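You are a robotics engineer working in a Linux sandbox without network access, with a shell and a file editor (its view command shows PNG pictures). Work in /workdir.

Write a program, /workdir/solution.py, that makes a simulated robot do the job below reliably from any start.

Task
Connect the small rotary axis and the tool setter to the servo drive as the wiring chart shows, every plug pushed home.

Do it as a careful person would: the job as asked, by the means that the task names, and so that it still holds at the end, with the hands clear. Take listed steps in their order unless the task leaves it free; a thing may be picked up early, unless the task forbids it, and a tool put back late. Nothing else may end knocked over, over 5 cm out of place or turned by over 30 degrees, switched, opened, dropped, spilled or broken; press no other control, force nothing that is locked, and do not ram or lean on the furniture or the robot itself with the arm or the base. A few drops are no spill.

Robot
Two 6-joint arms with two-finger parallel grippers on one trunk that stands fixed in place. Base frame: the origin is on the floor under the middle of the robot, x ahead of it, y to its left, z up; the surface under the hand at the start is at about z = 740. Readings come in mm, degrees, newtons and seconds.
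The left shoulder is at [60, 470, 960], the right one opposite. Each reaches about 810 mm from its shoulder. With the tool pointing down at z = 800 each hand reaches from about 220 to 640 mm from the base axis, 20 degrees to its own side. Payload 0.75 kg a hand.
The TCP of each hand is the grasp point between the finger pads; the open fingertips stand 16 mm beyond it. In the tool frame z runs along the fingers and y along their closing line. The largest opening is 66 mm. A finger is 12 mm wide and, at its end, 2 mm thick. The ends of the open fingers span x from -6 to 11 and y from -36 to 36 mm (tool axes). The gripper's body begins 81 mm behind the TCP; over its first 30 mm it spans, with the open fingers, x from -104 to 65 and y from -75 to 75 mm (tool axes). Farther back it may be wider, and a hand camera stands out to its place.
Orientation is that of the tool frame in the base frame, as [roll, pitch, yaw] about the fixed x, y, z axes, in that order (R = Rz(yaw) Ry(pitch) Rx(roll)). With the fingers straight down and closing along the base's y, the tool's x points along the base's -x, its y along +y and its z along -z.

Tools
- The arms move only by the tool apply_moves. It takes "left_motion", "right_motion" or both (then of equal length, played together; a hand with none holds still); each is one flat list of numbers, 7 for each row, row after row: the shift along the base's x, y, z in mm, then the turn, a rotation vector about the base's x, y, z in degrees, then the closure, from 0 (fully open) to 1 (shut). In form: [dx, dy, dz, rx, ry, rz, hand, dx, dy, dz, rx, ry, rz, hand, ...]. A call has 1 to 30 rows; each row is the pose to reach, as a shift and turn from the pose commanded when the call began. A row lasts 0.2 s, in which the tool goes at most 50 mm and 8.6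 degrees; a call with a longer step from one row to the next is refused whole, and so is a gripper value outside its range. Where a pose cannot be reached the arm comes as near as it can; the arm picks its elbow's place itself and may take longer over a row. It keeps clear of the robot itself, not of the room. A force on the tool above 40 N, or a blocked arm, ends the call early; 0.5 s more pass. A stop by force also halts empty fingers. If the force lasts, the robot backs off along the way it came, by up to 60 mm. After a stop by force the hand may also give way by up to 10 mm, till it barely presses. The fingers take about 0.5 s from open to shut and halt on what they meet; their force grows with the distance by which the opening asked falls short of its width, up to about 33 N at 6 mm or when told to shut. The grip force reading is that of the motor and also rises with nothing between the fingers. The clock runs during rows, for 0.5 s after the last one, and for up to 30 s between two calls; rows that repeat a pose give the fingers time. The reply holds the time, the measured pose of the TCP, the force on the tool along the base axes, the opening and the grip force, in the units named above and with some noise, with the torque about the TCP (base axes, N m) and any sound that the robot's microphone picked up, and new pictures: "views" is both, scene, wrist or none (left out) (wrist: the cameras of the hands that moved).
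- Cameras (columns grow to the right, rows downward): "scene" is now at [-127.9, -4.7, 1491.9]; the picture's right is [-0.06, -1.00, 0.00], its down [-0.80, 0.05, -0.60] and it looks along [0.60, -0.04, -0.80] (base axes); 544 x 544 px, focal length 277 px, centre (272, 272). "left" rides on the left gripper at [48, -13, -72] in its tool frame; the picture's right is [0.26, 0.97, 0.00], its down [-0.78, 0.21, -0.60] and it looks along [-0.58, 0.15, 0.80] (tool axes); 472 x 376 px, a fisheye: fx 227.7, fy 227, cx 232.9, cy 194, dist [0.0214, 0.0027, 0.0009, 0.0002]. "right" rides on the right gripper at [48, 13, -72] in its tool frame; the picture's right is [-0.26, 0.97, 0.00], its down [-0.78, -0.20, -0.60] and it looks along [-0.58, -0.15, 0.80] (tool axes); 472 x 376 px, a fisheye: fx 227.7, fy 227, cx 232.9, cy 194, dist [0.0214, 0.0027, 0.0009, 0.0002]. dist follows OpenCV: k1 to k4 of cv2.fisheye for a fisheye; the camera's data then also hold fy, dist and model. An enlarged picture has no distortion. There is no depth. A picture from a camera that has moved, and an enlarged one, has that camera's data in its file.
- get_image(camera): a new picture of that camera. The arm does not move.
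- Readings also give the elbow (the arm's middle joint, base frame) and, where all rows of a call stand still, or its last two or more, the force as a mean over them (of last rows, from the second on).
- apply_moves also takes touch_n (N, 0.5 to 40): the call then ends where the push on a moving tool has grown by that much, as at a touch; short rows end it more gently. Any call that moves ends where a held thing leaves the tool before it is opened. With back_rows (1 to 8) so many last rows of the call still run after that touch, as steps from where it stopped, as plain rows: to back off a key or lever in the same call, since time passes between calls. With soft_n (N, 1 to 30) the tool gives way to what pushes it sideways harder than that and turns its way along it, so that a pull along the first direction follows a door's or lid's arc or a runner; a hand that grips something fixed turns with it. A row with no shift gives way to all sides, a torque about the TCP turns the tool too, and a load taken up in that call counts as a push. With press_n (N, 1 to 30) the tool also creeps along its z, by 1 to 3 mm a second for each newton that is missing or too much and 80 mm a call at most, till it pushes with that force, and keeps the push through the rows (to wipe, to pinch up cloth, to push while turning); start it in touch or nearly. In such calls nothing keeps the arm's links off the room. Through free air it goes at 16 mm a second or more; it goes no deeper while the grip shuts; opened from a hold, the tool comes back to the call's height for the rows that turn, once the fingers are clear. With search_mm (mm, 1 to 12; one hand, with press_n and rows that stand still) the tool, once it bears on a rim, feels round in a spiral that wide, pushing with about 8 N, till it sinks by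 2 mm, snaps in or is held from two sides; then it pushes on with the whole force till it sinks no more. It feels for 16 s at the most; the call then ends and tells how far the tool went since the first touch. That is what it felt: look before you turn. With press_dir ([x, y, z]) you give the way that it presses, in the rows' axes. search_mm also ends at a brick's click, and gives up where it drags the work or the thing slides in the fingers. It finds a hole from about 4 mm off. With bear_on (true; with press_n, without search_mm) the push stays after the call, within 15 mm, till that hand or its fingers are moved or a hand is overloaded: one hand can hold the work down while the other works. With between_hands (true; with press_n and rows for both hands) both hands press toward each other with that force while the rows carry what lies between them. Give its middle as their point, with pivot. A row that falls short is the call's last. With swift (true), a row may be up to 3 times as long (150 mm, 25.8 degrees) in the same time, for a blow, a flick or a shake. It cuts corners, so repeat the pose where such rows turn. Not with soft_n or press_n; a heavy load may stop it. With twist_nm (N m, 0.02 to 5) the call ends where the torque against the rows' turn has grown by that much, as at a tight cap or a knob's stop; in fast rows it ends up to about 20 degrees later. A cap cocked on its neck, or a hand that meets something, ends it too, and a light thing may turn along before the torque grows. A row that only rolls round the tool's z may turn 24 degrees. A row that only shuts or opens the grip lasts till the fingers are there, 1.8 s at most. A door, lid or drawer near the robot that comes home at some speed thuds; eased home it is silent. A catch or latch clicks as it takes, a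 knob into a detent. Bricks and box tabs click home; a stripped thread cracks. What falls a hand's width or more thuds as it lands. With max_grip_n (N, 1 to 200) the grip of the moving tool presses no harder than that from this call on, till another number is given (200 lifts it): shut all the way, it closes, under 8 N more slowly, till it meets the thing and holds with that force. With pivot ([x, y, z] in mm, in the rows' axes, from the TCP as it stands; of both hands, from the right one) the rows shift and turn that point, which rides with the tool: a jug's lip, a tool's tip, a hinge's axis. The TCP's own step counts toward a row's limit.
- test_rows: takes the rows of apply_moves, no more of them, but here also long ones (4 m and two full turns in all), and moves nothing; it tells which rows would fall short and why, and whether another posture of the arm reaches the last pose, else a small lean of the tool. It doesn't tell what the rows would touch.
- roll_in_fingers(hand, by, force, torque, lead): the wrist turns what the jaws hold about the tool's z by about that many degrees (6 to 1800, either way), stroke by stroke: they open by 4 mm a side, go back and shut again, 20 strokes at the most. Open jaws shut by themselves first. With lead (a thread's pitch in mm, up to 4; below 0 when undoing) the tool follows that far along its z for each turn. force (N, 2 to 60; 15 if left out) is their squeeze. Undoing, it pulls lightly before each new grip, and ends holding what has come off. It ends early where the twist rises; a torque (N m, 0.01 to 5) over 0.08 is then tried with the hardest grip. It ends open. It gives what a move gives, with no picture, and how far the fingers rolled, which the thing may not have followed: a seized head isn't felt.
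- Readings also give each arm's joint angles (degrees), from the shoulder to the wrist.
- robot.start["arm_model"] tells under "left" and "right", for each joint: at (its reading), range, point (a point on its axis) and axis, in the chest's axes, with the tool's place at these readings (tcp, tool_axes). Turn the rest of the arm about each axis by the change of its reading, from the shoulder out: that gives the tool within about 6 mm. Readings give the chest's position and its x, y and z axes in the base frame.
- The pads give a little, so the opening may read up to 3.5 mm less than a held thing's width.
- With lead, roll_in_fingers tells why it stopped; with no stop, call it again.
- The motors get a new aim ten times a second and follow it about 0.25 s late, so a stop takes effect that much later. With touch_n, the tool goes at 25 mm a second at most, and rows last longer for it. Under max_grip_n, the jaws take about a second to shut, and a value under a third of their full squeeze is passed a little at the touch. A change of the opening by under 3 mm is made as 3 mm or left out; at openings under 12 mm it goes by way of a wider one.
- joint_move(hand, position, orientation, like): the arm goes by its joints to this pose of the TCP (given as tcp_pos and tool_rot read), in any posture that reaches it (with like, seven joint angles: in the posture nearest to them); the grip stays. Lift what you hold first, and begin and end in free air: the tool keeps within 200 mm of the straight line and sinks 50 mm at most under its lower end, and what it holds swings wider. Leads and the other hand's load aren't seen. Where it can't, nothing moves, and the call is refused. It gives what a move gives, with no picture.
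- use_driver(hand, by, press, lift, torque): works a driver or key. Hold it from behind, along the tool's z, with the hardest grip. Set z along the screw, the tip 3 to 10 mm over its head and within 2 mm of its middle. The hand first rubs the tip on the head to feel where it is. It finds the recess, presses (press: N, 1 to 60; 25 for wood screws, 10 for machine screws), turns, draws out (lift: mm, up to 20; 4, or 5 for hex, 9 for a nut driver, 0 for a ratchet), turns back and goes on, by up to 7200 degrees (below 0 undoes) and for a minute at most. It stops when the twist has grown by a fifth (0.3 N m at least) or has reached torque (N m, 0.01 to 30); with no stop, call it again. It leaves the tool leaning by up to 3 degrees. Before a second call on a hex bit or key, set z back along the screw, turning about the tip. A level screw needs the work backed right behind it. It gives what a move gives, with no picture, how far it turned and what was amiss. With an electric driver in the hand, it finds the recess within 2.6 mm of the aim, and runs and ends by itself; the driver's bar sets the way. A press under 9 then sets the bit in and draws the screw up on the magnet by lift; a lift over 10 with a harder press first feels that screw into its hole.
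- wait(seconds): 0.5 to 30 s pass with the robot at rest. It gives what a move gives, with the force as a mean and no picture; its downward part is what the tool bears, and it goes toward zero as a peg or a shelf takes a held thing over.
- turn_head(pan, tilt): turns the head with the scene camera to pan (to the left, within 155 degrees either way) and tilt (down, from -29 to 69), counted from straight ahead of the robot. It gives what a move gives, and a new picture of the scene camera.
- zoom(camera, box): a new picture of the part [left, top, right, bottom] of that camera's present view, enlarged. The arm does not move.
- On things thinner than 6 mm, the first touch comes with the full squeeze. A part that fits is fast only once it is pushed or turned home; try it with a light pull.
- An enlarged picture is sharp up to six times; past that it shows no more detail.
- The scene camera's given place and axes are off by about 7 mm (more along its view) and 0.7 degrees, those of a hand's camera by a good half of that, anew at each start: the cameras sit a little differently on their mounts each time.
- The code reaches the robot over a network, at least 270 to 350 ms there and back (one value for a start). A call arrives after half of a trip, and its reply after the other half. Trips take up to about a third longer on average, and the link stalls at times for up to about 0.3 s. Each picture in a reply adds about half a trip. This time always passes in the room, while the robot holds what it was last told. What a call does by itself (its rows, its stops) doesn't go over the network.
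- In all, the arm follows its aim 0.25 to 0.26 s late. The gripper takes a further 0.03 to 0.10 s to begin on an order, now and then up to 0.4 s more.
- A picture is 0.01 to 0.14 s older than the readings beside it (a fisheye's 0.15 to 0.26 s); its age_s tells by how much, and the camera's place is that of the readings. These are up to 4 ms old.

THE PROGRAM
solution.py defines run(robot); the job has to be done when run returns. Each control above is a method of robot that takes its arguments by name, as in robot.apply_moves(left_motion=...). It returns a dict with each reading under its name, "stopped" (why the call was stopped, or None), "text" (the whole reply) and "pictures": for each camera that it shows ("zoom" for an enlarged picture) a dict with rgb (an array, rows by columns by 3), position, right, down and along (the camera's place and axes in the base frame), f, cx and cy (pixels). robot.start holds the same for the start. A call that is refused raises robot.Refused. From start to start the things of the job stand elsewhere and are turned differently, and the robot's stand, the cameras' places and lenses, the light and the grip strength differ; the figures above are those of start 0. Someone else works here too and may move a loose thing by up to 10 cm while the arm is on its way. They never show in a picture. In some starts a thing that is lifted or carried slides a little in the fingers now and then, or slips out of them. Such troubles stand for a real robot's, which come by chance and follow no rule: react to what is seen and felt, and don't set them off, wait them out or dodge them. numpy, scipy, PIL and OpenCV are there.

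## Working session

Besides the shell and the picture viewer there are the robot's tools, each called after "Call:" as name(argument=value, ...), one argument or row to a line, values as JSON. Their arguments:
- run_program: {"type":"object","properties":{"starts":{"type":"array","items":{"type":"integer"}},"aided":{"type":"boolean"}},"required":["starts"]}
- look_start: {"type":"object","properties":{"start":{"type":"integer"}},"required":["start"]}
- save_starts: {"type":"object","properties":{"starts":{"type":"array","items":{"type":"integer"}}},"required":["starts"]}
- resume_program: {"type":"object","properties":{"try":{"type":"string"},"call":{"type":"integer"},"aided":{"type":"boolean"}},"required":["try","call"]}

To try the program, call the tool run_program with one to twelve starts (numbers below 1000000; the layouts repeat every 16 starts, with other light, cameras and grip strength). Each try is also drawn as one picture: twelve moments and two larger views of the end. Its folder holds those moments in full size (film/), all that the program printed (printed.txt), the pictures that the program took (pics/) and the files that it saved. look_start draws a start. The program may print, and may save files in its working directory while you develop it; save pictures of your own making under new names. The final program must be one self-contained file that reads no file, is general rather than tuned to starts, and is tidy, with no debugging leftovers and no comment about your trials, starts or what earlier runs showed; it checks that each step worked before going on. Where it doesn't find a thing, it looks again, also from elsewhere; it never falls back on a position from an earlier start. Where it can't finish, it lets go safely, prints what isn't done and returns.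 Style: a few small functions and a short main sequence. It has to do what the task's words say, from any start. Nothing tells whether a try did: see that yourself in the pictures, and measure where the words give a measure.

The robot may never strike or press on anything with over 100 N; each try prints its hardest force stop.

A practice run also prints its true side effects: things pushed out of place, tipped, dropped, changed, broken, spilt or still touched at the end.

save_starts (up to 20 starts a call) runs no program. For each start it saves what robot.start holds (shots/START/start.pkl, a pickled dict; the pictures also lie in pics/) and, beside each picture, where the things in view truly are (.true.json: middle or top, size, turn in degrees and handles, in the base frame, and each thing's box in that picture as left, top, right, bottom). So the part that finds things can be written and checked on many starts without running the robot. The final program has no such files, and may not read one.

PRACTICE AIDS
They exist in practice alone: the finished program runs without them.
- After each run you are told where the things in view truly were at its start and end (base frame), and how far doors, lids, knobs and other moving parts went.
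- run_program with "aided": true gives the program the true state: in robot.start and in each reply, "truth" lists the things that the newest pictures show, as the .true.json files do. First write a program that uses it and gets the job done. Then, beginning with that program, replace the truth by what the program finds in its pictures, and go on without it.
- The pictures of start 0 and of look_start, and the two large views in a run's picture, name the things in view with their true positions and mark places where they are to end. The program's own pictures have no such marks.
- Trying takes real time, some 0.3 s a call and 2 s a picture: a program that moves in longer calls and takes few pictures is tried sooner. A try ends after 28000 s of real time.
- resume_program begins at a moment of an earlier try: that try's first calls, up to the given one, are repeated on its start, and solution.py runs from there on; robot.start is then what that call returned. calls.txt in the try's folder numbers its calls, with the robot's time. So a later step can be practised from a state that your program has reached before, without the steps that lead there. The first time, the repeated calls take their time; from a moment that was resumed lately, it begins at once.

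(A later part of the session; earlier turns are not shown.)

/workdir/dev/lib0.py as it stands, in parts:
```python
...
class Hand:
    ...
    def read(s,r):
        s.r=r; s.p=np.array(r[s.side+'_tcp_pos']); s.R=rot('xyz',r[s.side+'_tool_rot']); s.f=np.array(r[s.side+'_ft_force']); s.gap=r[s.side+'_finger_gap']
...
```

```bash
cd /workdir; cat src/p3_survey.py src/p4_plan.py
```

```text
# ---------------------------------------------------------------- sockets, chart and loose plugs

def rows_of_sockets(points):
    """Sorts points into rows with the sockets' spacing, from left to right."""
    points = [p for p in sorted(points, key=lambda p: -p[1]) if any(abs(length(p - q) - SOCKET_PITCH) < 5 for q in points)]
    breaks = [k for k in range(1, len(points)) if length(points[k] - points[k - 1]) > SOCKET_PITCH + 5]
    return np.split(np.array(points), breaks)


def find_panels(head):
    """The drive's four sockets and the axis's three, as the scene camera sees them."""
    points = []
    for y in (-300, -150, 0, 150, 300):
        view = head.look(np.array([510, y, SOCKET_Z]), 190)
        for pixel, scale in find_rings(view):
            point = view.at_height(pixel, SOCKET_Z)
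            if abs(scale / view.scale(point) - 1) < 0.15 and all(length(point - other) > 10 for other in points):
                points.append(point)
    rows = rows_of_sockets(points)
    if sorted(map(len, rows)) != [3, 4]:
        raise Setback('the sockets were not all found')
    return rows


def face_on(view, image, middle, right, up, width, height, scale):
    """What a flat patch round this point looks like from straight ahead, with so many pixels to the mm."""
    downs, rights = np.mgrid[-height / 2:height / 2:1 / scale, -width / 2:width / 2:1 / scale]
    return sample(image, view.project(middle + rights[..., None] * right - downs[..., None] * up))


def word_shape(patch, last_of_two=False):
    """Light lettering on a dark patch, cropped and scaled so that the dot product of two of them tells their likeness."""
    ink = patch > (np.percentile(patch, 20) + np.percentile(patch, 98)) / 2
    columns = np.flatnonzero(ink.any(0))
    if last_of_two:
        columns = columns[np.diff(columns).argmax() + 1:]
    patch, ink = (image[:, columns[0]:columns[-1] + 1] for image in (patch, ink))
    lines = np.flatnonzero(ink.mean(1) > 0.1)
    shape = cv2.resize(patch[lines[0]:lines[-1] + 1], (48, 12), interpolation=cv2.INTER_AREA).ravel()
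    return unit(shape - shape.mean())


def read_panel(view, row):
    """The sockets of one row as a hand's camera sees them, and the word printed above each."""
    grey = smooth(view).min(2)
    rings = [fit_edges(view, Part(view.at_scale(*ring), AHEAD), [(ring_outline, grey, True)], (4, 2, 2)) for ring in find_rings(view)]
    for points in rows_of_sockets([ring.point for ring, share in rings if share > 0.5]):
        if len(points) == len(row) and length(points.mean(0) - row.mean(0)) < 70:
            right = unit(points[-1] - points[0])
            up = unit(np.cross(right, np.median([ring.axis for ring, share in rings if share > 0.5], axis=0)))
            patches = [face_on(view, grey, point + 25.5 * up, right, up, 53, 19, 4) for point in points]
            PATCHES.extend(patches)  #DBG
            return points, [word_shape(patch) for patch in patches]
    raise Setback('a hand camera did not find its row of sockets')
PATCHES = []  #DBG


def read_chart(view, middle):
    """For each lead's colour, the last word of the label at either end of its line."""
    def flat(image):
        return face_on(view, image, middle, -LEFT, UP, 660, 300, 2)

    grey = flat(smooth(view).max(2))
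    paper = cv2.morphologyEx(grey, cv2.MORPH_CLOSE, np.ones((101, 101), 'u1'))
    labels = []
    for outline in cv2.findContours((grey < 0.5 * paper).astype('u1'), cv2.RETR_EXTERNAL, cv2.CHAIN_APPROX_NONE)[0]:
        centre, (width, height), angle = cv2.minAreaRect(outline)
        width, height, angle = (height, width, angle - 90) if angle > 45 else (width, height, angle)
        if 170 < width < 380 and 40 < height < 90 and cv2.contourArea(outline) > 0.85 * width * height:
            level = cv2.warpAffine(grey, cv2.getRotationMatrix2D(centre, angle, 1), grey.shape[::-1])
            patch = cv2.getRectSubPix(level, (int(width) - 16, int(height) - 14), centre)
            PATCHES.append(patch)  #DBG
            labels.append((*np.round(centre).astype(int), word_shape(patch, last_of_two=True)))
    labels.sort(key=lambda label: label[0])
    masks, chart = {colour: flat(colour_mask(view, colour)) for colour in TINTS}, {}
    columns = [sorted(column, key=lambda label: label[1]) for column in (labels[:4], labels[4:])]
    for (x0, y0, first), (x1, y1, second) in zip(*columns):
        line = np.s_[(y0 + y1) // 2 - 30:(y0 + y1) // 2 + 40, x0:x1]
        chart[max(TINTS, key=lambda colour: masks[colour][line].sum())] = first, second
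    if len(labels) != 8 or len(chart) != 4:
        raise Setback('the chart could not be read')
    return chart


def lead_for_each_socket(chart, socket_words):
    colours, chart_words = zip(*((colour, word) for colour, words in chart.items() for word in words))
    likeness = np.array(socket_words) @ np.array(chart_words).T
    sockets, words = linear_sum_assignment(likeness, maximize=True)
    log('likeness', likeness[sockets, words] * 100, np.sort(likeness, 1)[:, -2] * 100)  #DBG
    if likeness[sockets, words].min() < 0.4:
        raise Setback('the labels of the sockets were not found on the chart')
    return [colours[k] for k in words]


def calibrate_camera(hand):
    for tilt in (70, 80, 60):
        hand.go(hand.shoulder + [340, -120 * hand.side, 90], attitude(AHEAD, tilt))
        shift = find_fingertips(hand.look(WIDE), hand)
        if shift is not None:
            hand.camera_shift += shift
            return
    raise Setback(f'the {hand.name} camera did not find its fingertips')


def visit_panel(hand, row, aside):
    """Looks at a row of sockets from close by, sets the hand's offset by it and gives the sockets' words."""
    for height in (135, 90):
        hand.go(row.mean(0) + [-52, aside, height], attitude(AHEAD, 42))
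    view = hand.look(WIDE)
    keep('panel', view, row)  #DBG
    hand.move(50 * UP)
    points, words = read_panel(view, row)
    hand.offset += row.mean(0) - points.mean(0)
    log('offset', hand.name, hand.offset, row)  #DBG
    return words


def survey(head, hands, aside):
    """The sockets from left to right, each with the hand that serves it and the colour that the chart gives it."""
    for hand in hands:
        hand.park()
    head.turn(aside / 4)
    rows = find_panels(head)
    chart_middle = np.vstack(rows).mean(0) + [200, 0, 130]
    chart, words = read_chart(head.look(chart_middle, 330), chart_middle), []
    for hand, row in zip(hands, rows):
        calibrate_camera(hand)
        words += visit_panel(hand, row, aside)
        hand.park()
    colours = iter(lead_for_each_socket(chart, words))
    return [Socket(point, unit(np.cross(row[0] - row[-1], UP)), hand, next(colours)) for hand, row in zip(hands, rows) for point in row]


def find_plugs(view, colour):
    """What looks like a plug of this colour lying on the table, with its score."""
    mask, found = colour_mask(view, colour), []
    thickness = cv2.distanceTransform(cv2.morphologyEx(mask, cv2.MORPH_CLOSE, np.ones((5, 5), 'u1')), cv2.DIST_L2, 5)
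    for _ in range(30):
        _, radius, _, pixel = cv2.minMaxLoc(thickness)
        point = view.at_height(np.array(pixel), TABLE_Z + BODY_RADIUS)
        scale = abs(view.scale(point))
        cv2.circle(thickness, pixel, int(2 * radius + 8 * scale), 0, -1)
        if 4 < radius / scale < 13 and min(*pixel, len(mask) - max(pixel)) > 32 * scale:
            guesses = [Part(point - BODY_END / 2 * level_axis(yaw), level_axis(yaw)) for yaw in range(0, 360, 6)]
            score, plug = best_match(view, mask, plug_stencil, guesses, 8)
            found.append((score, Part(view.at_height(view.project(plug.point), point[2]), plug.axis)))
    return found


def loose_plugs(views, sockets):
    """The plugs on the table by colour, the best seen first, each with the table points where other leads lie near it."""
    plugs = {colour: [] for colour in TINTS}
    for colour in TINTS:
        found = [(score, plug, view) for view in views for score, plug in find_plugs(view, colour)]
        missing = sum(socket.colour == colour and not socket.filled for socket in sockets)
        for score, plug, view in sorted(found, key=lambda item: -item[0]):
            if score > 0.6 and len(plugs[colour]) < missing and clearance(plug.point, sockets) > 0 \
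                    and all(length(plug.point - other.point) > 30 for other, _ in plugs[colour]):
                grid = plug.point + np.pad(np.mgrid[-55:56:2, -55:56:2].T, ((0, 0), (0, 0), (0, 1)))
                others = sum(sample(colour_mask(view, other), view.project(grid)) for other in TINTS if other != colour)
                plugs[colour].append((plug, grid[others > 0]))
                log('  loose', colour, plug.point, round(np.degrees(np.arctan2(plug.axis[1], plug.axis[0]))), score)  #DBG
    return plugs


# ---------------------------------------------------------------- choosing grasps

@dataclass
class Grasp:
    hand: Hand
    along: float
    tilt: float
    roll: float
    facing: int = 1   # -1: with the hand's camera on the side of the plug's pin

    @property
    def opening(self):
        return 29 if self.along > BODY_END else 21

    def pose(self, plug):
        axes = attitude(self.facing * plug.axis, self.tilt, self.roll)
        return plug.point + self.along * plug.axis - axes @ PAD, axes


def gripper_points(opening):
    """Points on the outside of the fingers, their rail and the two camera housings, in tool axes."""
    points = [(x, side * (opening / 2 + np.interp(z, (-30, 16), (21, 2))), z) for z in np.linspace(-55, 16, 9)
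              for x in np.linspace(np.interp(z, (-55, 16), (-28, -2)), np.interp(z, (-55, 16), (28, 8)), 3) for side in (-1, 1)]
    points += product((-35, -10, 15), np.linspace(-75, 75, 11), (-72, -95))
    points += product((35, 50, 65), (-33, 0, 33), (-60, -95))
    points += product((-108, -60), (-21, 21), (-100, -140))
    return np.array(points)


def clearance(points, sockets):
    """How far points are from the row of devices and from the plugs that stand in them."""
    last = sockets[-1]
    depth = (points - last.point) @ unit(np.cross(sockets[0].point - last.point, UP))
    distances = [-depth, points[..., 2] - BOX_TOP - np.clip(depth, 0, 30), last.point[1] - 45 - points[..., 1]]
    nearest = np.max(distances, axis=0)
    for socket in sockets:
        if socket.filled:
            along = np.clip((points - socket.point) @ socket.axis, -50, 0)
            nearest = np.minimum(nearest, length(points - socket.point - np.multiply.outer(along, socket.axis)) - BODY_RADIUS)
    return nearest


def strain(grasp, plug, sockets):
    """How awkward a grasp is: by the arm's reach, by the last joint's range and by lack of room for the gripper."""
    position, axes = grasp.pose(plug)
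    arm = position - grasp.hand.offset - WRIST_TO_TCP * axes[:, 2] - grasp.hand.shoulder
    forearm = arm / 2 - unit(across(UP, unit(arm))) * np.sqrt(max(ARM_LINK ** 2 - arm @ arm / 4, 0))
    last_joint = np.degrees(np.arccos(np.clip(unit(np.cross(forearm, axes[:, 2])) @ axes[:, 1], -1, 1)))
    points = gripper_points(grasp.opening)
    crowding = 1 + 0.08 * length(points - PAD) - clearance(position + points @ axes.T, sockets)
    return np.interp(length(arm), (500, 560, 580, 900), (0, 1, 5, 200)) + max(last_joint - 160, 0) + max(crowding.max(), 0)


def clutter(grasp, plug, other_leads):
    """How much of other leads lies where the fingers come down and shut."""
    offsets = other_leads - plug.point - grasp.along * plug.axis
    sideways = abs(offsets @ np.cross(UP, plug.axis))
    caught = (abs(offsets @ plug.axis) < 7) & (sideways > grasp.opening / 2 - 5) & (sideways < grasp.opening / 2 + 2)
    return min(0.5 * caught.sum(), 6)


def plan_insertion(socket, sockets, along, tilt):
    """The least strain, and the roll for it, of pushing a plug home that is held like this."""
    home = Part(socket.point - COLLAR_END * socket.axis, socket.axis)
    others = [other for other in sockets if other is not socket]
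    ends = [Socket(end.point, end.axis, end.hand, end.colour) for end in (sockets[0], sockets[-1])]
    return min((strain(Grasp(socket.hand, along, tilt, roll), home, [ends[0], *others, ends[1]]) + 0.03 * abs(roll), roll)
               for roll in range(-50, 51, 5))


def plan_grasp(plug, other_leads, socket, sockets):
    """The cheapest grasp that serves both to pick the plug up and to push it home, and its cost."""
    options = []
    for tilt in (20, 13, 28):
        insertion, _ = plan_insertion(socket, sockets, -9, tilt)
        for along, roll in product((-9, -13, -5), (0, -6, 6, -12, 12, -18, 18)):
            grasp = Grasp(socket.hand, along, tilt, roll)
            cost = strain(grasp, plug, sockets) + clutter(grasp, plug, other_leads) + 0.08 * abs(roll) + 0.1 * abs(along + 9)
            options.append((cost + insertion / 2 + 0.04 * abs(tilt - 20), grasp))
    return min(options, key=lambda option: option[0])


def plan_shift(plug, other_leads, socket, sockets, hands):
    """A grasp by either hand, and a place on the way to the free table before the socket, to lay the plug down at."""
    yaw = np.degrees(np.arctan2(plug.axis[1], plug.axis[0]))
    goal = socket.point - 150 * socket.axis + 50 * plug.axis[1] * LEFT
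    way = across(goal - plug.point, UP)
    way, turn = way * min(1, 130 / length(way)), np.clip(np.clip(yaw, -75, 75) - yaw, -60, 60)
    options = []
    for hand, along, facing, tilt, roll in product(hands, (-11, -33), (1, -1), (15, 0, 30, -15), (0, -12, 12, -22, 22, -30, 30)):
        grasp = Grasp(hand, along, tilt, roll, facing)
        cost = strain(grasp, plug, sockets) + clutter(grasp, plug, other_leads)
        cost += 0.06 * abs(roll) + 0.03 * abs(tilt - 15) + (along < BODY_END) + (facing < 0) / 2
        for share in (1, 0.6):
            place = Part(plug.point + share * way, level_axis(yaw + share * turn))
            options.append((cost + strain(grasp, place, sockets) + 4 * (1 - share), grasp, place))
    log('  shift cost', min(o[0] for o in options))  #DBG
    return min(options, key=lambda option: option[0])[1:]
```

```bash
cd /workdir; cat src/p5_act.py; cat dev/build.sh dev/ld.py dev/fits.py dev/seg.py; ls runs
```

```text
# ---------------------------------------------------------------- handling one plug

def see_plug(hand, colour, guess, within, box=CLOSE_UP):
    view = hand.look(box)
    plug = fit_plug(view, colour, guess, within)
    if plug is None:
        raise Setback(f'the {colour} plug is not where it was')
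    return plug, view


def check_hold(hand):
    if hand.gap < 3 or hand.reading['stopped']:
        raise Setback(f'the plug was lost or the {hand.name} hand was stopped')


def pick(grasp, colour, plug):
    """Steers the fingers round the plug by the hand's camera and shuts them. Gives the plug in tool axes."""
    hand = grasp.hand
    hand.opening = grasp.opening
    position, axes = grasp.pose(plug)
    hand.go(position + [-40, 0, 110], axes)
    hand.go(position + [-22, 0, 50], axes)
    plug, _ = see_plug(hand, colour, plug, 35, WIDE)
    for _ in range(3):
        position, axes = grasp.pose(plug)
        hand.go(position + [-8, 0, 30], axes)
        plug, _ = see_plug(hand, colour, plug, 10, WIDE)
        position, _ = grasp.pose(plug)
        for height in (20, 12):
            hand.go(position + height * UP, axes)
        hand.go(position - 3 * UP, axes, step=4, touch_n=9)
        plug, _ = see_plug(hand, colour, plug, 10)
        miss = (grasp.pose(plug)[0] - hand.position) @ hand.axes
        log('  miss', miss)  #DBG
        if (abs(miss) < [4, 5, 3.5]).all():
            held = hand.relative(plug)
            hand.open_to(0)
            check_hold(hand)
            return Part(held.point * [1, 0, 1], held.axis)
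        hand.move([-10, 0, 65])
    raise Setback(f'the fingers did not get round the {colour} plug')


def lay_down(hand, position, axes):
    """Lowers what the hand holds onto the table, lets go and rises."""
    hand.go(position + 30 * UP, axes, step=20)
    hand.go(position - 3 * UP, axes, step=4, touch_n=6)
    hand.open_to(29)
    hand.move(90 * UP)


def shift_plug(colour, plug, grasp, place):
    log('SHIFT', colour, grasp.hand.name, grasp.along, grasp.tilt, grasp.roll, grasp.facing, 'to', place.point, place.axis)  #DBG
    pick(grasp, colour, plug)
    grasp.hand.move([-20, 0, 45])
    check_hold(grasp.hand)
    lay_down(grasp.hand, *grasp.pose(place))


def carry(hand, socket, held, roll):
    """Brings the held plug before its socket, above the plugs that are in already. Gives the plug in tool axes."""
    hand.move([-15, 0, 85])
    check_hold(hand)
    held = hand.relative(see_plug(hand, socket.colour, hand.absolute(held), 10)[0])
    log('  held', held.point - held.axis * (held.point - PAD) @ held.axis, (PAD - held.point) @ held.axis, np.degrees(np.arcsin(held.axis[1:])))  #DBG
    axes = attitude(socket.axis, np.degrees(np.arcsin(held.axis[2])), roll)
    for distance, height in ((75, 40), (45, 12)):
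        hand.go(socket.point - (distance + PIN_END) * socket.axis + height * UP - axes @ held.point, axes, step=20)
        check_hold(hand)
    return held


def line_up(hand, socket, held, bias):
    """Steers the pin to just before the hole, always moving forward so that the joints' play stays taken up."""
    ring, sightings = Part(socket.point, socket.axis), 0
    for distance in (32, 23, 15, 9, 4, 1):
        plug, view = see_plug(hand, socket.colour, hand.absolute(held), 8)
        held = hand.relative(plug)
        seen = fit_ring(view, ring, 8 if sightings else 22, plug_cover(view, plug), 3 if sightings > 1 else 0.05)
        if seen is not None:
            ring, sightings = seen, sightings + 1
        elif not sightings and distance < 20:
            raise Setback(f'the socket for the {socket.colour} plug was not seen')
        upright = turn_between(ring.axis, socket.axis)   # the wrist is not quite turned as it reads
        turn = turn_between(plug.axis, ring.axis) if distance > 10 else np.eye(3)
        tip = hand.position + turn @ (plug.point + PIN_END * plug.axis - hand.position)
        log('  tip-ring', upright @ (plug.point + PIN_END * plug.axis - ring.point), 'angle', np.degrees(upright @ plug.axis - socket.axis)[1:])  #DBG
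        goal = hand.position + upright @ (ring.point - tip) - distance * socket.axis + bias
        hand.move(goal - hand.position, turn_vector(turn), step=5)
        check_hold(hand)
    for _ in range(6):
        miss = across(goal - hand.position, socket.axis)
        if length(miss) < 0.6:
            break
        hand.move(miss)
    log('  final miss', goal - hand.position)  #DBG
    return held, goal


def push_home(hand, socket, start):
    """Pushes in small steps along the line through start, against the arm's sag. Tells whether the plug clicked."""
    axes, commanded, turned, first, clicked = hand.axes, np.zeros(3), np.zeros(3), hand.position, False
    for _ in range(16):
        shift, turn = across(start - hand.position, socket.axis) + 3 * socket.axis, turn_vector(axes @ hand.axes.T)
        hand.move(shift, turn)
        commanded, turned = commanded + shift, turned + turn
        if clicked or hand.reading['stopped'] or -hand.force @ socket.axis > 34:
            break
        clicked = any(sound in hand.reading['text'] for sound in ('snap', 'click'))
    clicked = clicked or any(sound in hand.reading['text'] for sound in ('snap', 'click'))
    log('PUSH', socket.colour, hand.name, 'clicked', clicked, 'travel', (hand.position - first) @ socket.axis, 'F', hand.force)  #DBG
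    if not hand.reading['stopped']:
        hand.move(hand.position - first - commanded, -turned)
    return clicked


def let_go(hand):
    hand.open_to(29)
    hand.move(-55 * hand.axes[:, 2] + 10 * UP)


def inspect(socket, sockets):
    """Looks whether the socket holds its plug, and whether that is home. Gives the plug."""
    hand, home = socket.hand, Part(socket.point - COLLAR_END * socket.axis, socket.axis)
    position, axes = Grasp(hand, -9, 20, plan_insertion(socket, sockets, -9, 20)[1]).pose(home)
    hand.opening = 50
    for height in (30, 0):
        hand.go(position - 45 * axes[:, 2] + height * UP, axes)
    view = hand.look(WIDE)
    plug = fit_plug(view, socket.colour, home, 20)
    ring = plug and fit_ring(view, Part(plug.point + COLLAR_END * plug.axis, plug.axis), 9, plug_cover(view, plug), 3)
    socket.filled = bool(ring)
    socket.home = socket.filled and (ring.point - plug.point) @ ring.axis < COLLAR_END + 2
    if ring: log('INSPECT', socket.colour, hand.name, socket.home, turn_between(ring.axis, AHEAD) @ (ring.point - plug.point), 'angle', np.degrees(plug.axis - ring.axis)[1:])  #DBG
    else: log('INSPECT', socket.colour, hand.name, 'none')  #DBG
    return plug


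def plug_in(socket, sockets, grasp, plug):
    hand = socket.hand
    roll = plan_insertion(socket, sockets, grasp.along, grasp.tilt)[1]
    log('PLUG', socket.colour, hand.name, socket.point, 'along', grasp.along, 'tilt', grasp.tilt, 'roll', grasp.roll, 'then', roll)  #DBG
    held = carry(hand, socket, pick(grasp, socket.colour, plug), roll)
    for bias in (0, 1.2, -1.2):
        held, start = line_up(hand, socket, held, bias * UP)
        if push_home(hand, socket, start):
            let_go(hand)
            socket.filled = socket.home = True
            inspect(socket, sockets)  #DBG
            return
        for distance, height in ((20, 0), (55, 10)):
            hand.go(start - distance * socket.axis + height * UP, hand.axes, step=5)
        check_hold(hand)
    raise Setback(f'the {socket.colour} plug did not go home')


# ---------------------------------------------------------------- the job

def table_views(head, sockets):
    middle = np.mean([socket.point for socket in sockets], axis=0)
    views = [head.look(np.array([380, middle[1] + y, TABLE_Z]), 220) for y in (-240, 30, 300)]
    for view in views: keep('table', view)  #DBG
    return views


def choose_end(plugs, socket):
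    """Of the ends of the socket's lead, the one on the socket's side."""
    if not plugs[socket.colour]:
        raise Setback(f'no loose {socket.colour} plug was found')
    return max(plugs[socket.colour], key=lambda end: socket.hand.side * end[0].point[1])


def work_on(socket, sockets, head, hands, may_shift):
    """One step: lays a plug that is in the way or awkward to take somewhere better, or else plugs this socket."""
    for hand in hands:
        hand.park()
    plugs = loose_plugs(table_views(head, sockets), sockets)
    plug, other_leads = choose_end(plugs, socket)
    cost, grasp = plan_grasp(plug, other_leads, socket, sockets)
    log('  cost', cost)  #DBG
    for other in sockets:
        if may_shift and not other.filled and other.colour != socket.colour and plugs[other.colour]:
            end, near = choose_end(plugs, other)
            if (abs(end.point - socket.point)[:2] < [85, 45]).all():
                return shift_plug(other.colour, end, *plan_shift(end, near, other, sockets, hands))
    if cost > (5 if may_shift else 12):
        return shift_plug(socket.colour, plug, *plan_shift(plug, other_leads, socket, sockets, hands))
    plug_in(socket, sockets, grasp, plug)


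def free_hand(hand, sockets):
    """After a setback: lays down what the hand still holds and lifts it clear."""
    if hand.opening == 0 and hand.gap > 3:
        position = hand.position - max(110 - (sockets[0].point - hand.position) @ sockets[0].axis, 0) * sockets[0].axis
        hand.go(position, hand.axes, step=10)
        lay_down(hand, np.append(position[:2], TABLE_Z + 16), hand.axes)
    elif hand.position[2] < BOX_TOP + 30:
        hand.open_to(29)
        hand.move([-20, 0, 90])


def work_order(sockets):
    """The axis's sockets, then the tool setter's, then the others; each hand works toward its own side."""
    def rank(socket):
        return socket.hand.side, sum(other.colour == socket.colour for other in sockets), socket.hand.side * socket.point[1]
    return sorted(sockets, key=rank)


def run(robot):
    head, hands = Head(robot), [Hand(robot, 'left'), Hand(robot, 'right')]
    sockets = survey(head, hands, 0)
    for socket in work_order(sockets):
        for attempt in range(5):
            try:
                work_on(socket, sockets, head, hands, attempt < 3)
            except Setback as setback:
                print(setback)
                log('SETBACK', setback)  #DBG
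                for hand in hands:
                    free_hand(hand, sockets)
            if socket.filled:
                break
    for hand in hands:
        hand.park()
    table_views(head, sockets)  #DBG
    print('home:', ''.join(s.colour[0] if s.home else '-' for s in sockets))  #DBG
_run = run  #DBG
def run(robot):  #DBG
    try: _run(robot)  #DBG
    except Exception: log('CRASH', traceback.format_exc()); print(traceback.format_exc())  #DBG
    finally: open('log.txt', 'w').write('\n'.join(LOG) + '\n'); pickle.dump(KEPT, open('out.pkl', 'wb'))  #DBG
#!/bin/bash
cd /workdir
if [ "$1" = final ]; then cat src/p*.py | grep -v '#DBG' > solution.py; else cat src/p*.py > solution.py; fi
python3 -c "import ast;ast.parse(open('solution.py').read())" && wc -l solution.py
import sys,glob,json,pickle,cv2,numpy as np,os
sys.path.insert(0,'/workdir')
NS={}
def src(*parts):
    for f in sorted(glob.glob('/workdir/src/p*.py')):
        exec(compile(open(f).read(),f,'exec'),NS)
    return NS
def runs(pat): return sorted(glob.glob('/workdir/runs/'+pat),key=lambda d:(d.split('_start')[0],int(d.split('_start')[1])))
def view(d,k,pos=None):
    f=sorted(glob.glob(d+'/pics/*_zoom.json'),key=lambda f:int(os.path.basename(f).split('_')[0]))[k-1]; p=json.load(open(f)); p['rgb']=cv2.imread(f[:-4]+'png')[:,:,::-1].copy()
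    v=NS['View'](p,0)
    if pos is not None: v.position=np.array(pos)
    v.number=k
    return v
def kept(d,*names):
    for name,k,pos,*a in pickle.load(open(d+'/out.pkl','rb')):
        if not names or name in names: yield (name,view(d,k,pos),*a)
def draw(v,cs=(),size=400,text=''):
    k=size/len(v.rgb); im=cv2.resize((255*(v.rgb[:,:,::-1]/255)**0.8).astype('u1'),None,fx=k,fy=k,interpolation=cv2.INTER_AREA if k<1 else cv2.INTER_CUBIC)
    for c in cs:
        for q in (v.project(c) if np.shape(c)[-1]==3 else c): cv2.circle(im,tuple(((np.array(q)+.5)*k-.5).round().astype(int)),1,(0,0,255),-1)
    cv2.putText(im,text,(4,16),0,0.55,(0,0,255),2); return im
def sheet(ims,cols,name='a'):
    ims=list(ims)
    while len(ims)%cols: ims.append(np.zeros_like(ims[0]))
    cv2.imwrite(f'/workdir/dev/{name}.png',np.vstack([np.hstack(ims[i:i+cols]) for i in range(0,len(ims),cols)]))
import sys; sys.path.insert(0,'/workdir/dev')
from ld import *; globals().update(src())
d=runs(sys.argv[1])[0]; want=[int(a) for a in sys.argv[3:]]; size=int(sys.argv[2])
K=pickle.load(open(d+'/out.pkl','rb')); ims=[]
for n in want:
    cs=[]; txt=str(n); v=None
    for name,k,pos,*a in K:
        if k!=n: continue
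        v=view(d,k,pos)
        if name=='plug': cs+=plug_outline(v,Part(*a[3])); txt+=f' p{a[4]:.2f}'
        if name=='ring': cs+=ring_outline(v,Part(*a[2])); txt+=f' r{a[3]:.2f}'
    ims.append(draw(v or view(d,n),cs,size,txt))
sheet(ims,min(len(ims),1900//size))
import sys,re
# python3 dev/seg.py log n [k]: lines round the n-th PUSH
L=open(sys.argv[1]).read().split('\n'); idx=[i for i,l in enumerate(L) if l.startswith('PUSH')]
for n in sys.argv[2:]:
    i=idx[int(n)]; j=max(k for k in range(i) if 'final miss' in L[k])
    for l in L[j-8:i+2]:
        print(re.sub(r' +',' ',l).replace(' gap 15.30','').replace(' gap 15.10','')[:130])
    print()
002_start0
003_start0
003_start1
003_start10
003_start11
003_start2
003_start3
003_start4
003_start5
003_start6
003_start7
003_start8
003_start9
004_start12
004_start13
004_start14
004_start15
005_start0
006_start0
007_start0
008_start0
008_start3
009_start0
010_start0
011_start16
011_start17
011_start18
011_start19
011_start20
011_start21
011_start22
011_start23
012_start19
```

```bash
cd /workdir; ls runs/012_start19 | head; sed -n 1,140p runs/012_start19/calls.txt | cut -c1-150 | sed -n 25,80p; grep -n 'PUSH\|PLUG\|INSPECT\|SETBACK\|SHIFT' runs/012_start19/log.txt
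```

```text
calls.txt
film
film.png
log.txt
out.pkl
pics
printed.txt
solution.py
25 35.6 s zoom
26 36.1 s zoom
27 43.0 s apply_moves
28 44.4 s apply_moves
29 44.7 s zoom
30 46.1 s apply_moves
31 46.4 s zoom
32 47.8 s apply_moves
33 48.8 s apply_moves
34 50.5 s apply_moves
35 50.8 s zoom
36 52.4 s apply_moves
37 53.8 s apply_moves
38 54.1 s zoom
39 58.1 s apply_moves
40 59.5 s apply_moves
41 60.0 s zoom
42 62.4 s apply_moves
43 62.7 s zoom
44 64.5 s apply_moves
45 64.8 s zoom
46 66.4 s apply_moves
47 66.7 s zoom
48 68.3 s apply_moves
49 68.6 s zoom
50 70.4 s apply_moves
51 70.7 s zoom
52 72.2 s apply_moves
53 73.3 s apply_moves
54 74.5 s apply_moves
55 75.5 s apply_moves
56 76.6 s apply_moves
57 77.6 s apply_moves
58 78.6 s apply_moves
59 79.7 s apply_moves
60 80.7 s apply_moves
61 81.7 s apply_moves
62 82.8 s apply_moves
63 83.8 s apply_moves
64 84.8 s apply_moves
65 85.9 s apply_moves
66 86.9 s apply_moves
67 87.9 s apply_moves
68 88.9 s apply_moves
69 90.2 s apply_moves
70 92.2 s apply_moves
71 95.0 s apply_moves
72 95.3 s zoom
73 97.8 s apply_moves
74 98.1 s zoom
75 100.3 s apply_moves
76 100.6 s zoom
77 102.2 s apply_moves
78 102.5 s zoom
79 104.2 s apply_moves
80 104.5 s zoom
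30:PLUG blue right [ 568.6 -102.5  786. ] along -9 tilt 20 roll 0 then 15
88:PUSH blue right clicked False travel 9.07 F [-29.6  -0.5  -1.3]
132:PUSH blue right clicked True travel 10.68 F [-24.   -2.6   1.2]
140:INSPECT blue right True [10.6 -0.5  1.3] angle [-0.  0.]
146:SETBACK no loose orange plug was found
151:SETBACK no loose orange plug was found
156:SETBACK no loose orange plug was found
161:SETBACK no loose orange plug was found
166:SETBACK no loose orange plug was found
172:PLUG green right [ 567.2 -211.8  786. ] along -9 tilt 20 roll 0 then 0
235:PUSH green right clicked False travel 26.37 F [-14.8  -5.7   6.1]
243:SETBACK the green plug is not where it was
255:PLUG green right [ 567.2 -211.8  786. ] along -9 tilt 20 roll 0 then 0
259:SETBACK the green plug is not where it was
269:PLUG green right [ 567.2 -211.8  786. ] along -9 tilt 20 roll 0 then 0
321:PUSH green right clicked True travel 11.29 F [-20.7  -5.9   6.8]
329:INSPECT green right none
337:SHIFT green right -11 30 -30 -1 to [ 417.2 -239.1  748.3] [ 0.1 -1.   0. ]
341:SETBACK the green plug is not where it was
349:PLUG green right [ 567.2 -211.8  786. ] along -9 tilt 28 roll -12 then 0
407:PUSH green right clicked False travel 27.16 F [-28.8   3.2  -5.2]
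421:SETBACK the socket for the green plug was not seen
432:PLUG yellow left [573.3 199.3 786. ] along -9 tilt 20 roll 6 then 0
436:SETBACK the yellow plug is not where it was
444:PLUG yellow left [573.3 199.3 786. ] along -9 tilt 20 roll 6 then 0
481:SETBACK the plug was lost or the left hand was stopped
492:PLUG yellow left [573.3 199.3 786. ] along -9 tilt 20 roll 0 then 0
550:PUSH yellow left clicked False travel 7.20 F [-34.6   9.3   5.8]
591:PUSH yellow left clicked True travel 10.50 F [-26.7   8.8   4.6]
599:INSPECT yellow left none
603:SETBACK no loose yellow plug was found
606:SETBACK no loose yellow plug was found
611:SHIFT orange right -11 15 0 1 to [371.9 -94.7 748.3] [ 0.3 -1.   0. ]
632:PLUG orange left [570.8  34.3 786. ] along -9 tilt 28 roll 0 then -30
698:PUSH orange left clicked False travel 7.32 F [-33.9  10.5   2.9]
744:PUSH orange left clicked False travel 7.32 F [-28.1   5.1  -1.3]
792:PUSH orange left clicked False travel 6.52 F [-32.3   9.5   1.2]
796:SETBACK the orange plug did not go home
806:PLUG orange left [570.8  34.3 786. ] along -9 tilt 20 roll -6 then -35
864:PUSH orange left clicked False travel 6.73 F [-30.6   3.5  -5.3]
909:PUSH orange left clicked False travel 6.53 F [-26.7   4.9  -5.1]
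937:SETBACK the plug was lost or the left hand was stopped
947:PLUG orange left [570.8  34.3 786. ] along -9 tilt 28 roll 0 then -30
1019:PUSH orange left clicked False travel 5.82 F [-28.4   1.8   0.5]
1064:PUSH orange left clicked False travel 7.62 F [-30.3   6.6  -1.1]
1109:PUSH orange left clicked False travel 4.87 F [-8.5  6.3  6.5]
1112:SETBACK the orange plug did not go home
1122:PLUG orange left [570.8  34.3 786. ] along -9 tilt 28 roll 0 then -30
1182:PUSH orange left clicked False travel 5.02 F [-26.1   4.4  -3.4]
1227:PUSH orange left clicked False travel 5.03 F [-33.2   9.   -4.9]
1278:PUSH orange left clicked False travel 7.54 F [-31.5   6.7   3.7]
1282:SETBACK the orange plug did not go home
1293:PLUG blue left [571.6  89.2 786. ] along -9 tilt 20 roll 0 then -25
1352:PUSH blue left clicked False travel 4.92 F [-34.7   8.3  -2.2]
1395:PUSH blue left clicked False travel 7.73 F [-34.   12.5  -1.4]
1441:PUSH blue left clicked False travel 1.02 F [-32.5  -1.9  -9.9]
1445:SETBACK the blue plug did not go home
1456:PLUG blue left [571.6  89.2 786. ] along -9 tilt 28 roll 0 then -20
1481:SETBACK the plug was lost or the left hand was stopped
1492:PLUG blue left [571.6  89.2 786. ] along -13 tilt 28 roll 0 then -20
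1529:SETBACK the plug was lost or the left hand was stopped
1540:PLUG blue left [571.6  89.2 786. ] along -9 tilt 28 roll 0 then -20
1600:PUSH blue left clicked False travel 15.12 F [-1.2 -0.3 -0.3]
1637:PUSH blue left clicked False travel 0.21 F [ 3.4 -1.1  6.8]
1650:SETBACK the socket for the blue plug was not seen
1660:PLUG blue left [571.6  89.2 786. ] along -9 tilt 28 roll 0 then -20
1693:SETBACK the plug was lost or the left hand was stopped
1703:SETBACK no loose green plug was found
1707:SETBACK no loose green plug was found
1711:SETBACK no loose green plug was found
1715:SETBACK no loose green plug was found
1719:SETBACK no loose green plug was found
```

```bash
cd /workdir; sed -n 20,110p runs/012_start19/log.txt | cut -c1-190
```

```text
 [ 567.2 -211.8  786. ]]
    r t: 34.8 by [-243.6 -330.4  155.7] [ 1.4 40.2 -0.6] p [ 287.7 -465.5 1080.9] F [ 0.5 -0.1 -2.5] gap 66.00 
likeness [93.2 93.4 93.4 92.7 94.4 93.1 94.9] [72.1 80.6 79.2 59.1 17.6 19.7 17. ]
  loose yellow [491.2  51.5 748.3] -90 0.79
  loose green [375.5 278.4 748.3] 90 0.95
  loose green [ 397.4 -224.1  748.3] -84 0.92
  loose blue [468.  320.  748.3] 90 0.94
  loose blue [ 465.2 -183.7  748.3] -90 0.93
  loose orange [ 305.  -206.1  748.3] -90 0.62
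  cost 0.73
PLUG blue right [ 568.6 -102.5  786. ] along -9 tilt 20 roll 0 then 15
    r t: 43.0 by [ 137.6  290.6 -213.5] [-16.4 -13.7 -87.9] p [ 419.5 -181.4  870. ] F [-2.5 -2.8 -0.6] gap 29.10 
    r t: 44.4 by [ 23.8   6.5 -62.6] [ 2.1 -0.7 -0.6] p [ 442.1 -173.2  808.2] F [-3.6 -2.5 -0.2] gap 29.10 
  fit_plug #14 blue [ 462.5 -176.7  749.6] -91.66 0.38 score 0.95 share 0.83
    r t: 46.1 by [ 12.7   5.4 -19.6] [-0.1 -0.2 -1.6] p [ 456.2 -166.7  788.7] F [-3.4 -2.9  1. ] gap 29.10 
  fit_plug #15 blue [ 462.4 -175.5  750. ] -91.67 -0.16 score 0.94 share 0.87
    r t: 47.8 by [ 6.5 -0.  -9.6] [-0.3  0.2 -0. ] p [ 461.3 -167.9  777.9] F [-3.4 -3.7  1.1] gap 29.10 
    r t: 48.8 by [ 1.4  1.2 -6.8] [ 0.  -0.   0.4] p [ 463.3 -166.8  770.7] F [-3.  -2.7  1.7] gap 29.10 
    r t: 50.5 by [ -0.6   0.1 -14.6] [0.2 0.1 0.2] p [ 463.9 -165.5  760.4] F [-4.2 -3.6  6.3] gap 29.20 
  fit_plug #16 blue [ 463.6 -174.9  751.1] -91.74 0.09 score 0.94 share 0.88
  miss [-0.5  0.   0.4]
    r t: 52.4 by [0. 0. 0.] [0. 0. 0.] p [ 463.  -164.9  759.9] F [-5.2 -3.4  7.3] gap 15.30 
    r t: 53.8 by [-15.   0.  85.] [0. 0. 0.] p [ 449.1 -164.9  824.6] F [ 3.3  3.8 -1.2] gap 15.30 
  fit_plug #17 blue [ 446.8 -174.6  816.8] -92.64 2.15 score 0.91 share 0.77
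  held [ 2.   6.4 19.2] -9.86 [-1.2 19.1]
    r t: 58.1 by [13.1 63.6  9.9] [ 14.  -11.1  90.3] p [ 459.4 -102.2  833.3] F [ 3.7  3.9 -2.4] gap 15.30 
    r t: 59.5 by [ 32.8   0.5 -26.8] [ 0.5 -3.7 -0.2] p [ 491.5 -102.4  822.4] F [-2.7 -2.4  0.1] gap 15.30 
  fit_plug #18 blue [ 502.9 -100.9  813.1] -1.51 0.29 score 0.84 share 0.71
  fit_ring #18 [ 521.6 -113.2  811.4] [9.9 1.2] score 0.34 share 0.13
  tip-ring [-43.8   1.   27.2] angle [-0.7  0.3]
    r t: 62.4 by [ 11.8  -1.  -27. ] [0.  0.3 0.7] p [ 503.2 -103.3  795.3] F [-2.4 -3.2  1.8] gap 15.30 
  fit_plug #19 blue [ 514.7 -101.2  786.2] -1.09 0.12 score 0.86 share 0.70
  fit_ring #19 [568.8 -99.3 784.4] [-1.9 -2.6] score 0.86 share 0.87
  tip-ring [-32.1  -2.9   0.3] angle [0.9 2.7]
    r t: 64.5 by [9.4 3.7 1.2] [ 0.1  2.7 -0.9] p [513.3 -98.5 795.9] F [-4.  -2.5  1. ] gap 15.30 
  fit_plug #20 blue [524.  -96.5 787. ] -1.44 -2.05 score 0.86 share 0.69
  fit_ring #20 [567.5 -98.3 785.4] [-1.7 -2.1] score 0.82 share 0.90
  tip-ring [-21.5   0.9   0. ] angle [0.3 0.1]
    r t: 66.4 by [ 6.5 -0.5  0. ] [-0.   0.1 -0.3] p [519.9 -98.7 796.3] F [-3.7 -1.8  0.8] gap 15.30 
  fit_plug #21 blue [530.6 -97.  787.1] -1.65 -2.35 score 0.86 share 0.69
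  fit_ring #21 [567.6 -98.  785.6] [-1.7 -2.1] score 0.71 share 0.73
  tip-ring [-15.    0.2   0. ] angle [ 0.1 -0.2]
    r t: 68.3 by [ 6. -0. -0.] [0. 0. 0.] p [526.1 -99.  795.8] F [-4.2 -3.4  0.5] gap 15.30 
  fit_plug #22 blue [536.9 -97.1 786.8] -1.91 -2.44 score 0.86 share 0.69
  fit_ring #22 [568.1 -97.7 785.6] [-1.7 -2.1] score 0.59 share 0.60
  tip-ring [-9.2 -0.3 -0.1] angle [-0.2 -0.3]
    r t: 70.4 by [5.2 0.3 0.1] [0. 0. 0.] p [530.8 -98.9 795.8] F [-4.5 -2.8  0.5] gap 15.30 
  fit_plug #23 blue [541.9 -96.9 787. ] -1.80 -2.53 score 0.87 share 0.68
  fit_ring #23 [568.3 -97.6 785.7] [-1.8 -2.1] score 0.48 share 0.52
  tip-ring [-4.5 -0.1  0.1] angle [-0.  -0.4]
    r t: 72.2 by [ 3.5  0.1 -0.1] [0. 0. 0.] p [534.1 -99.  796.1] F [-4.2 -1.9  0.3] gap 15.30 
  final miss [ 0.2  0.2 -0.4]
    r t: 73.3 by [ 3.   0.2 -0.4] [0. 0. 0.] p [536.  -98.2 796. ] F [-8.8 -5.5  3.7] gap 15.10 
    r t: 74.5 by [ 3.  -0.7 -0.3] [ 0.1 -0.2  0. ] p [538.9 -98.1 796.5] F [-5.9 -2.7  2.1] gap 15.10 
    r t: 75.5 by [ 3.  -0.8 -0.8] [-0.  -0.2 -0.1] p [539.8 -98.3 796.3] F [-10.4  -5.    5.1] gap 15.10 
    r t: 76.6 by [ 3.  -0.6 -0.6] [-0.2 -0.2 -0.3] p [540.7 -97.7 795.2] F [-15.3  -6.6   6.9] gap 15.10 
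    r t: 77.6 by [ 3.  -1.2  0.5] [-0.  -0.2  0. ] p [541.2 -97.6 794.2] F [-17.7  -8.5   6.9] gap 15.10 
    r t: 78.6 by [ 3.  -1.3  1.5] [ 0.  -0.4  0. ] p [541.4 -97.5 793.8] F [-19.4  -7.8   7.1] gap 15.10 
    r t: 79.7 by [ 3.  -1.4  1.9] [ 0.1 -0.4 -0.1] p [541.3 -97.1 793.4] F [-20.5  -7.3   6.8] gap 15.30 
    r t: 80.7 by [ 3.  -1.8  2.3] [ 0.2 -0.3 -0.3] p [541.5 -96.9 792.9] F [-25.3  -8.2   6.6] gap 15.30 
    r t: 81.7 by [ 3.  -2.   2.8] [ 0.2 -0.3 -0.3] p [541.9 -96.9 792.8] F [-22.2  -7.7   5. ] gap 15.30 
    r t: 82.8 by [ 3.  -2.   2.9] [ 0.1 -0.4 -0.3] p [542.  -96.9 792.7] F [-24.8  -6.    5.3] gap 15.30 
    r t: 83.8 by [ 3. -2.  3.] [ 0.1 -0.4 -0.3] p [542.1 -96.8 792.5] F [-26.9  -5.3   3.2] gap 15.10 
    r t: 84.8 by [ 3.  -2.1  3.2] [ 0.1 -0.4 -0. ] p [542.1 -96.8 792.5] F [-29.2  -5.5   2.6] gap 15.10 
    r t: 85.9 by [ 3.  -2.1  3.2] [ 0.2 -0.4 -0.1] p [542.2 -96.7 792.5] F [-29.   -5.5   1.8] gap 15.10 
    r t: 86.9 by [ 3.  -2.3  3.2] [ 0.1 -0.4 -0.1] p [542.4 -96.7 792.5] F [-28.9  -2.9  -0.2] gap 15.30 
    r t: 87.9 by [ 3.  -2.3  3.2] [ 0.1 -0.4 -0.3] p [542.8 -96.6 792.4] F [-27.8  -1.1  -1.1] gap 15.30 
    r t: 88.9 by [ 3.  -2.4  3.3] [ 0.1 -0.3 -0.4] p [543.2 -96.8 792.6] F [-29.6  -0.5  -1.3] gap 15.30 
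PUSH blue right clicked False travel 9.07 F [-29.6  -0.5  -1.3]
    r t: 90.2 by [-38.6  27.3 -31.8] [-1.4  5.1  2.8] p [543.4 -97.2 793.2] F [-10.9  -9.    5.9] gap 15.10 
    r t: 92.2 by [-29.1  -1.3   2.5] [0. 0. 0.] p [ 513.2 -101.1  774.8] F [ 4.1  4.6 -1.9] gap 15.10 
    r t: 95.0 by [-33.9   3.   30.9] [0. 0. 0.] p [482.2 -96.2 809.5] F [ 2.8  2.4 -2.3] gap 15.10 
  fit_plug #24 blue [490.4 -94.8 801.7] -1.98 2.70 score 0.88 share 0.69
  fit_ring #24 [566.3 -99.6 784.5] [-1.8 -1.9] score 0.87 share 1.00
  tip-ring [-54.6   3.   16.5] angle [-0.1  4.6]
    r t: 97.8 by [ 23.2  -2.7 -12.9] [0.2 4.6 0.1] p [505.2 -97.7 814. ] F [-3.2 -2.1 -0.2] gap 15.10 
  fit_plug #25 blue [513.4 -95.9 805.8] -1.95 -0.80 score 0.90 share 0.72
  fit_ring #25 [566.2 -97.4 785.8] [-1.6 -2. ] score 0.52 share 0.64
  tip-ring [-31.5   0.4  18.6] angle [-0.4  1.2]
    r t: 100.3 by [  8.7  -0.3 -16.8] [0.  1.2 0.4] p [513.5 -97.3 797. ] F [-4.2 -2.8  0.5] gap 15.10 
  fit_plug #26 blue [521.  -95.5 788.6] -1.70 -2.18 score 0.90 share 0.68
  fit_ring #26 [566.6 -96.8 786.1] [-1.6 -2. ] score 0.84 share 0.89
  tip-ring [-23.7   0.3   0.9] angle [-0.1 -0.2]
    r t: 102.2 by [ 8.6 -0.2  0.3] [ 0.  -0.2  0.1] p [521.7 -97.3 796.8] F [-3.3 -2.4 -0.4] gap 15.10 
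  fit_plug #27 blue [529.4 -95.5 788.6] -1.62 -2.18 score 0.91 share 0.66
  fit_ring #27 [566.7 -96.6 786.5] [-1.5 -2.1] score 0.76 share 0.78
  tip-ring [-15.4   0.3   0.7] angle [-0.1 -0.1]
    r t: 104.2 by [ 6.4 -0.1  0.5] [0. 0. 0.] p [528.2 -97.5 797.6] F [-4.2 -2.5  0.6] gap 15.10 
  fit_plug #28 blue [536.3 -95.5 789.4] -1.69 -2.08 score 0.90 share 0.71
  fit_ring #28 [567.3 -96.3 786.6] [-1.6 -2.1] score 0.57 share 0.61
  tip-ring [-9.   0.1  1.6] angle [-0.1 -0. ]
```

```bash
cd /workdir; cat > dev/pushx.py <<'EOF'
import numpy as np
from scipy.spatial.transform import Rotation
np.set_printoptions(precision=1, suppress=True, linewidth=200)
MODE='@MODE@'; H='@H@'
def run(robot):
    r=robot.start; p0=np.array(r[H+'_tcp_pos']); R0=Rotation.from_euler('xyz',r[H+'_tool_rot'],degrees=True); q0=np.array(r[H+'_joint angles'])
    def show(tag,r):
        R=Rotation.from_euler('xyz',r[H+'_tool_rot'],degrees=True)
        print(tag,'dp',np.array(r[H+'_tcp_pos'])-p0,'dR',(R*R0.inv()).as_rotvec(degrees=True),'F',r[H+'_ft_force'],'T',r[H+'_torque'],'dq',np.array(r[H+'_joint angles'])-q0,r['stopped'] or '',[l for l in r['text'].split('\n') if not l.startswith(('left','right','chest','head'))])
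        return r
    def mv(tag,rows,**k): return show(tag,robot.apply_moves(**{H+'_motion':np.array(rows,float).ravel().tolist()},**k))
    still=lambda n:[[0,0,0,0,0,0,1]]*n
    exec(MODE)
EOF
cat > dev/px.sh <<'EOF'
#!/bin/bash
# px.sh hand 'code'
python3 - "$1" "$2" <<'PY'
import sys
s=open('/workdir/dev/pushx.py').read().replace("'@MODE@'",repr(sys.argv[2])).replace('@H@',sys.argv[1])
open('/workdir/solution.py','w').write(s)
PY
EOF
chmod +x dev/px.sh; dev/px.sh right "mv('search',still(5),press_n=28,press_dir=[1,0,0],search_mm=2); mv('still',still(2))"
```

```text
(no output)
```

Call:
resume_program(
  try="012_start19",
  call=52,
  aided=true,
)

```text
start 19: the program ran to its end; ended at 77 s after 2 calls; force stops 0; side effects: cb blue b is still touched; picture: runs/013_start19/film.png
truly, at the start (base frame, mm): orange lead middle [301.0, 37.0, 743.0]; orange plug middle [304.0, 280.0, 748.0], turned -1.0 degrees; orange plug middle [298.0, -205.0, 748.0], turned -1.0 degrees; green lead middle [375.0, 20.0, 743.0]; green plug middle [361.0, 262.0, 748.0], turned 3.0 degrees; green plug middle [388.0, -223.0, 748.0], turned 3.0 degrees; blue lead middle [454.0, 61.0, 743.0]; blue plug middle [452.0, 303.0, 748.0], turned 0.0 degrees; blue plug middle [455.0, -182.0, 748.0], turned 0.0 degrees; yellow lead middle [498.0, 217.0, 744.0]; yellow plug middle [478.0, 50.0, 748.0], turned -3.0 degrees; stepped top jaw middle [393.0, 545.0, 760.0], turned 3.0 degrees; stepped top jaw middle [478.0, 545.0, 760.0], turned -4.0 degrees
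truly, at the end (base frame, mm): orange lead middle [301.0, 37.0, 743.0]; orange plug middle [304.0, 280.0, 748.0], turned -1.0 degrees; orange plug middle [298.0, -205.0, 748.0], turned -1.0 degrees; green lead middle [375.0, 20.0, 743.0]; green plug middle [361.0, 262.0, 748.0], turned 3.0 degrees; green plug middle [388.0, -223.0, 748.0], turned 3.0 degrees; blue lead middle [429.0, 62.0, 750.0]; blue plug middle [437.0, 299.0, 749.0], turned -11.0 degrees; blue plug middle [537.0, -105.0, 786.0], turned -178.0 degrees; yellow lead middle [498.0, 217.0, 744.0]; yellow plug middle [478.0, 50.0, 748.0], turned -3.0 degrees; wiring chart middle [777.0, 21.0, 873.0], turned -93.0 degrees; stepped top jaw middle [393.0, 545.0, 760.0], turned 3.0 degrees; master jaw middle [385.0, 630.0, 759.0], turned -6.0 degrees; stepped top jaw middle [478.0, 545.0, 760.0], turned -4.0 degrees; master jaw middle [470.0, 630.0, 759.0], turned 7.0 degrees
search dp [12.5  1.8 -0.9] dR [-0.6  2.9  0.3] F [-7.3, -4.9, 8.4] T [0.05, -0.1, -0.14] dq [-1.1  3.3  0.  -7.1  2.3  6.5 -2.3] stopped in row 5 (right hand): it sank and bears again, or is held from two sides; the commanded pose is now the measured one ['t: 76.0', 'the right tool went since the first touch: [9.1, 0.7, -1.6]', 'heard: snap', 'stopped in row 5 (right hand): it sank and bears again, or is held from two sides; the commanded pose is now the measured one']
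still dp [12.4  1.8 -0.9] dR [-0.6  2.9  0.3] F [-4.1, -2.5, 4.5] T [0.01, 0.06, -0.04] dq [-1.1  3.3  0.  -7.   2.3  6.5 -2.3]  ['t: 77.2']
```

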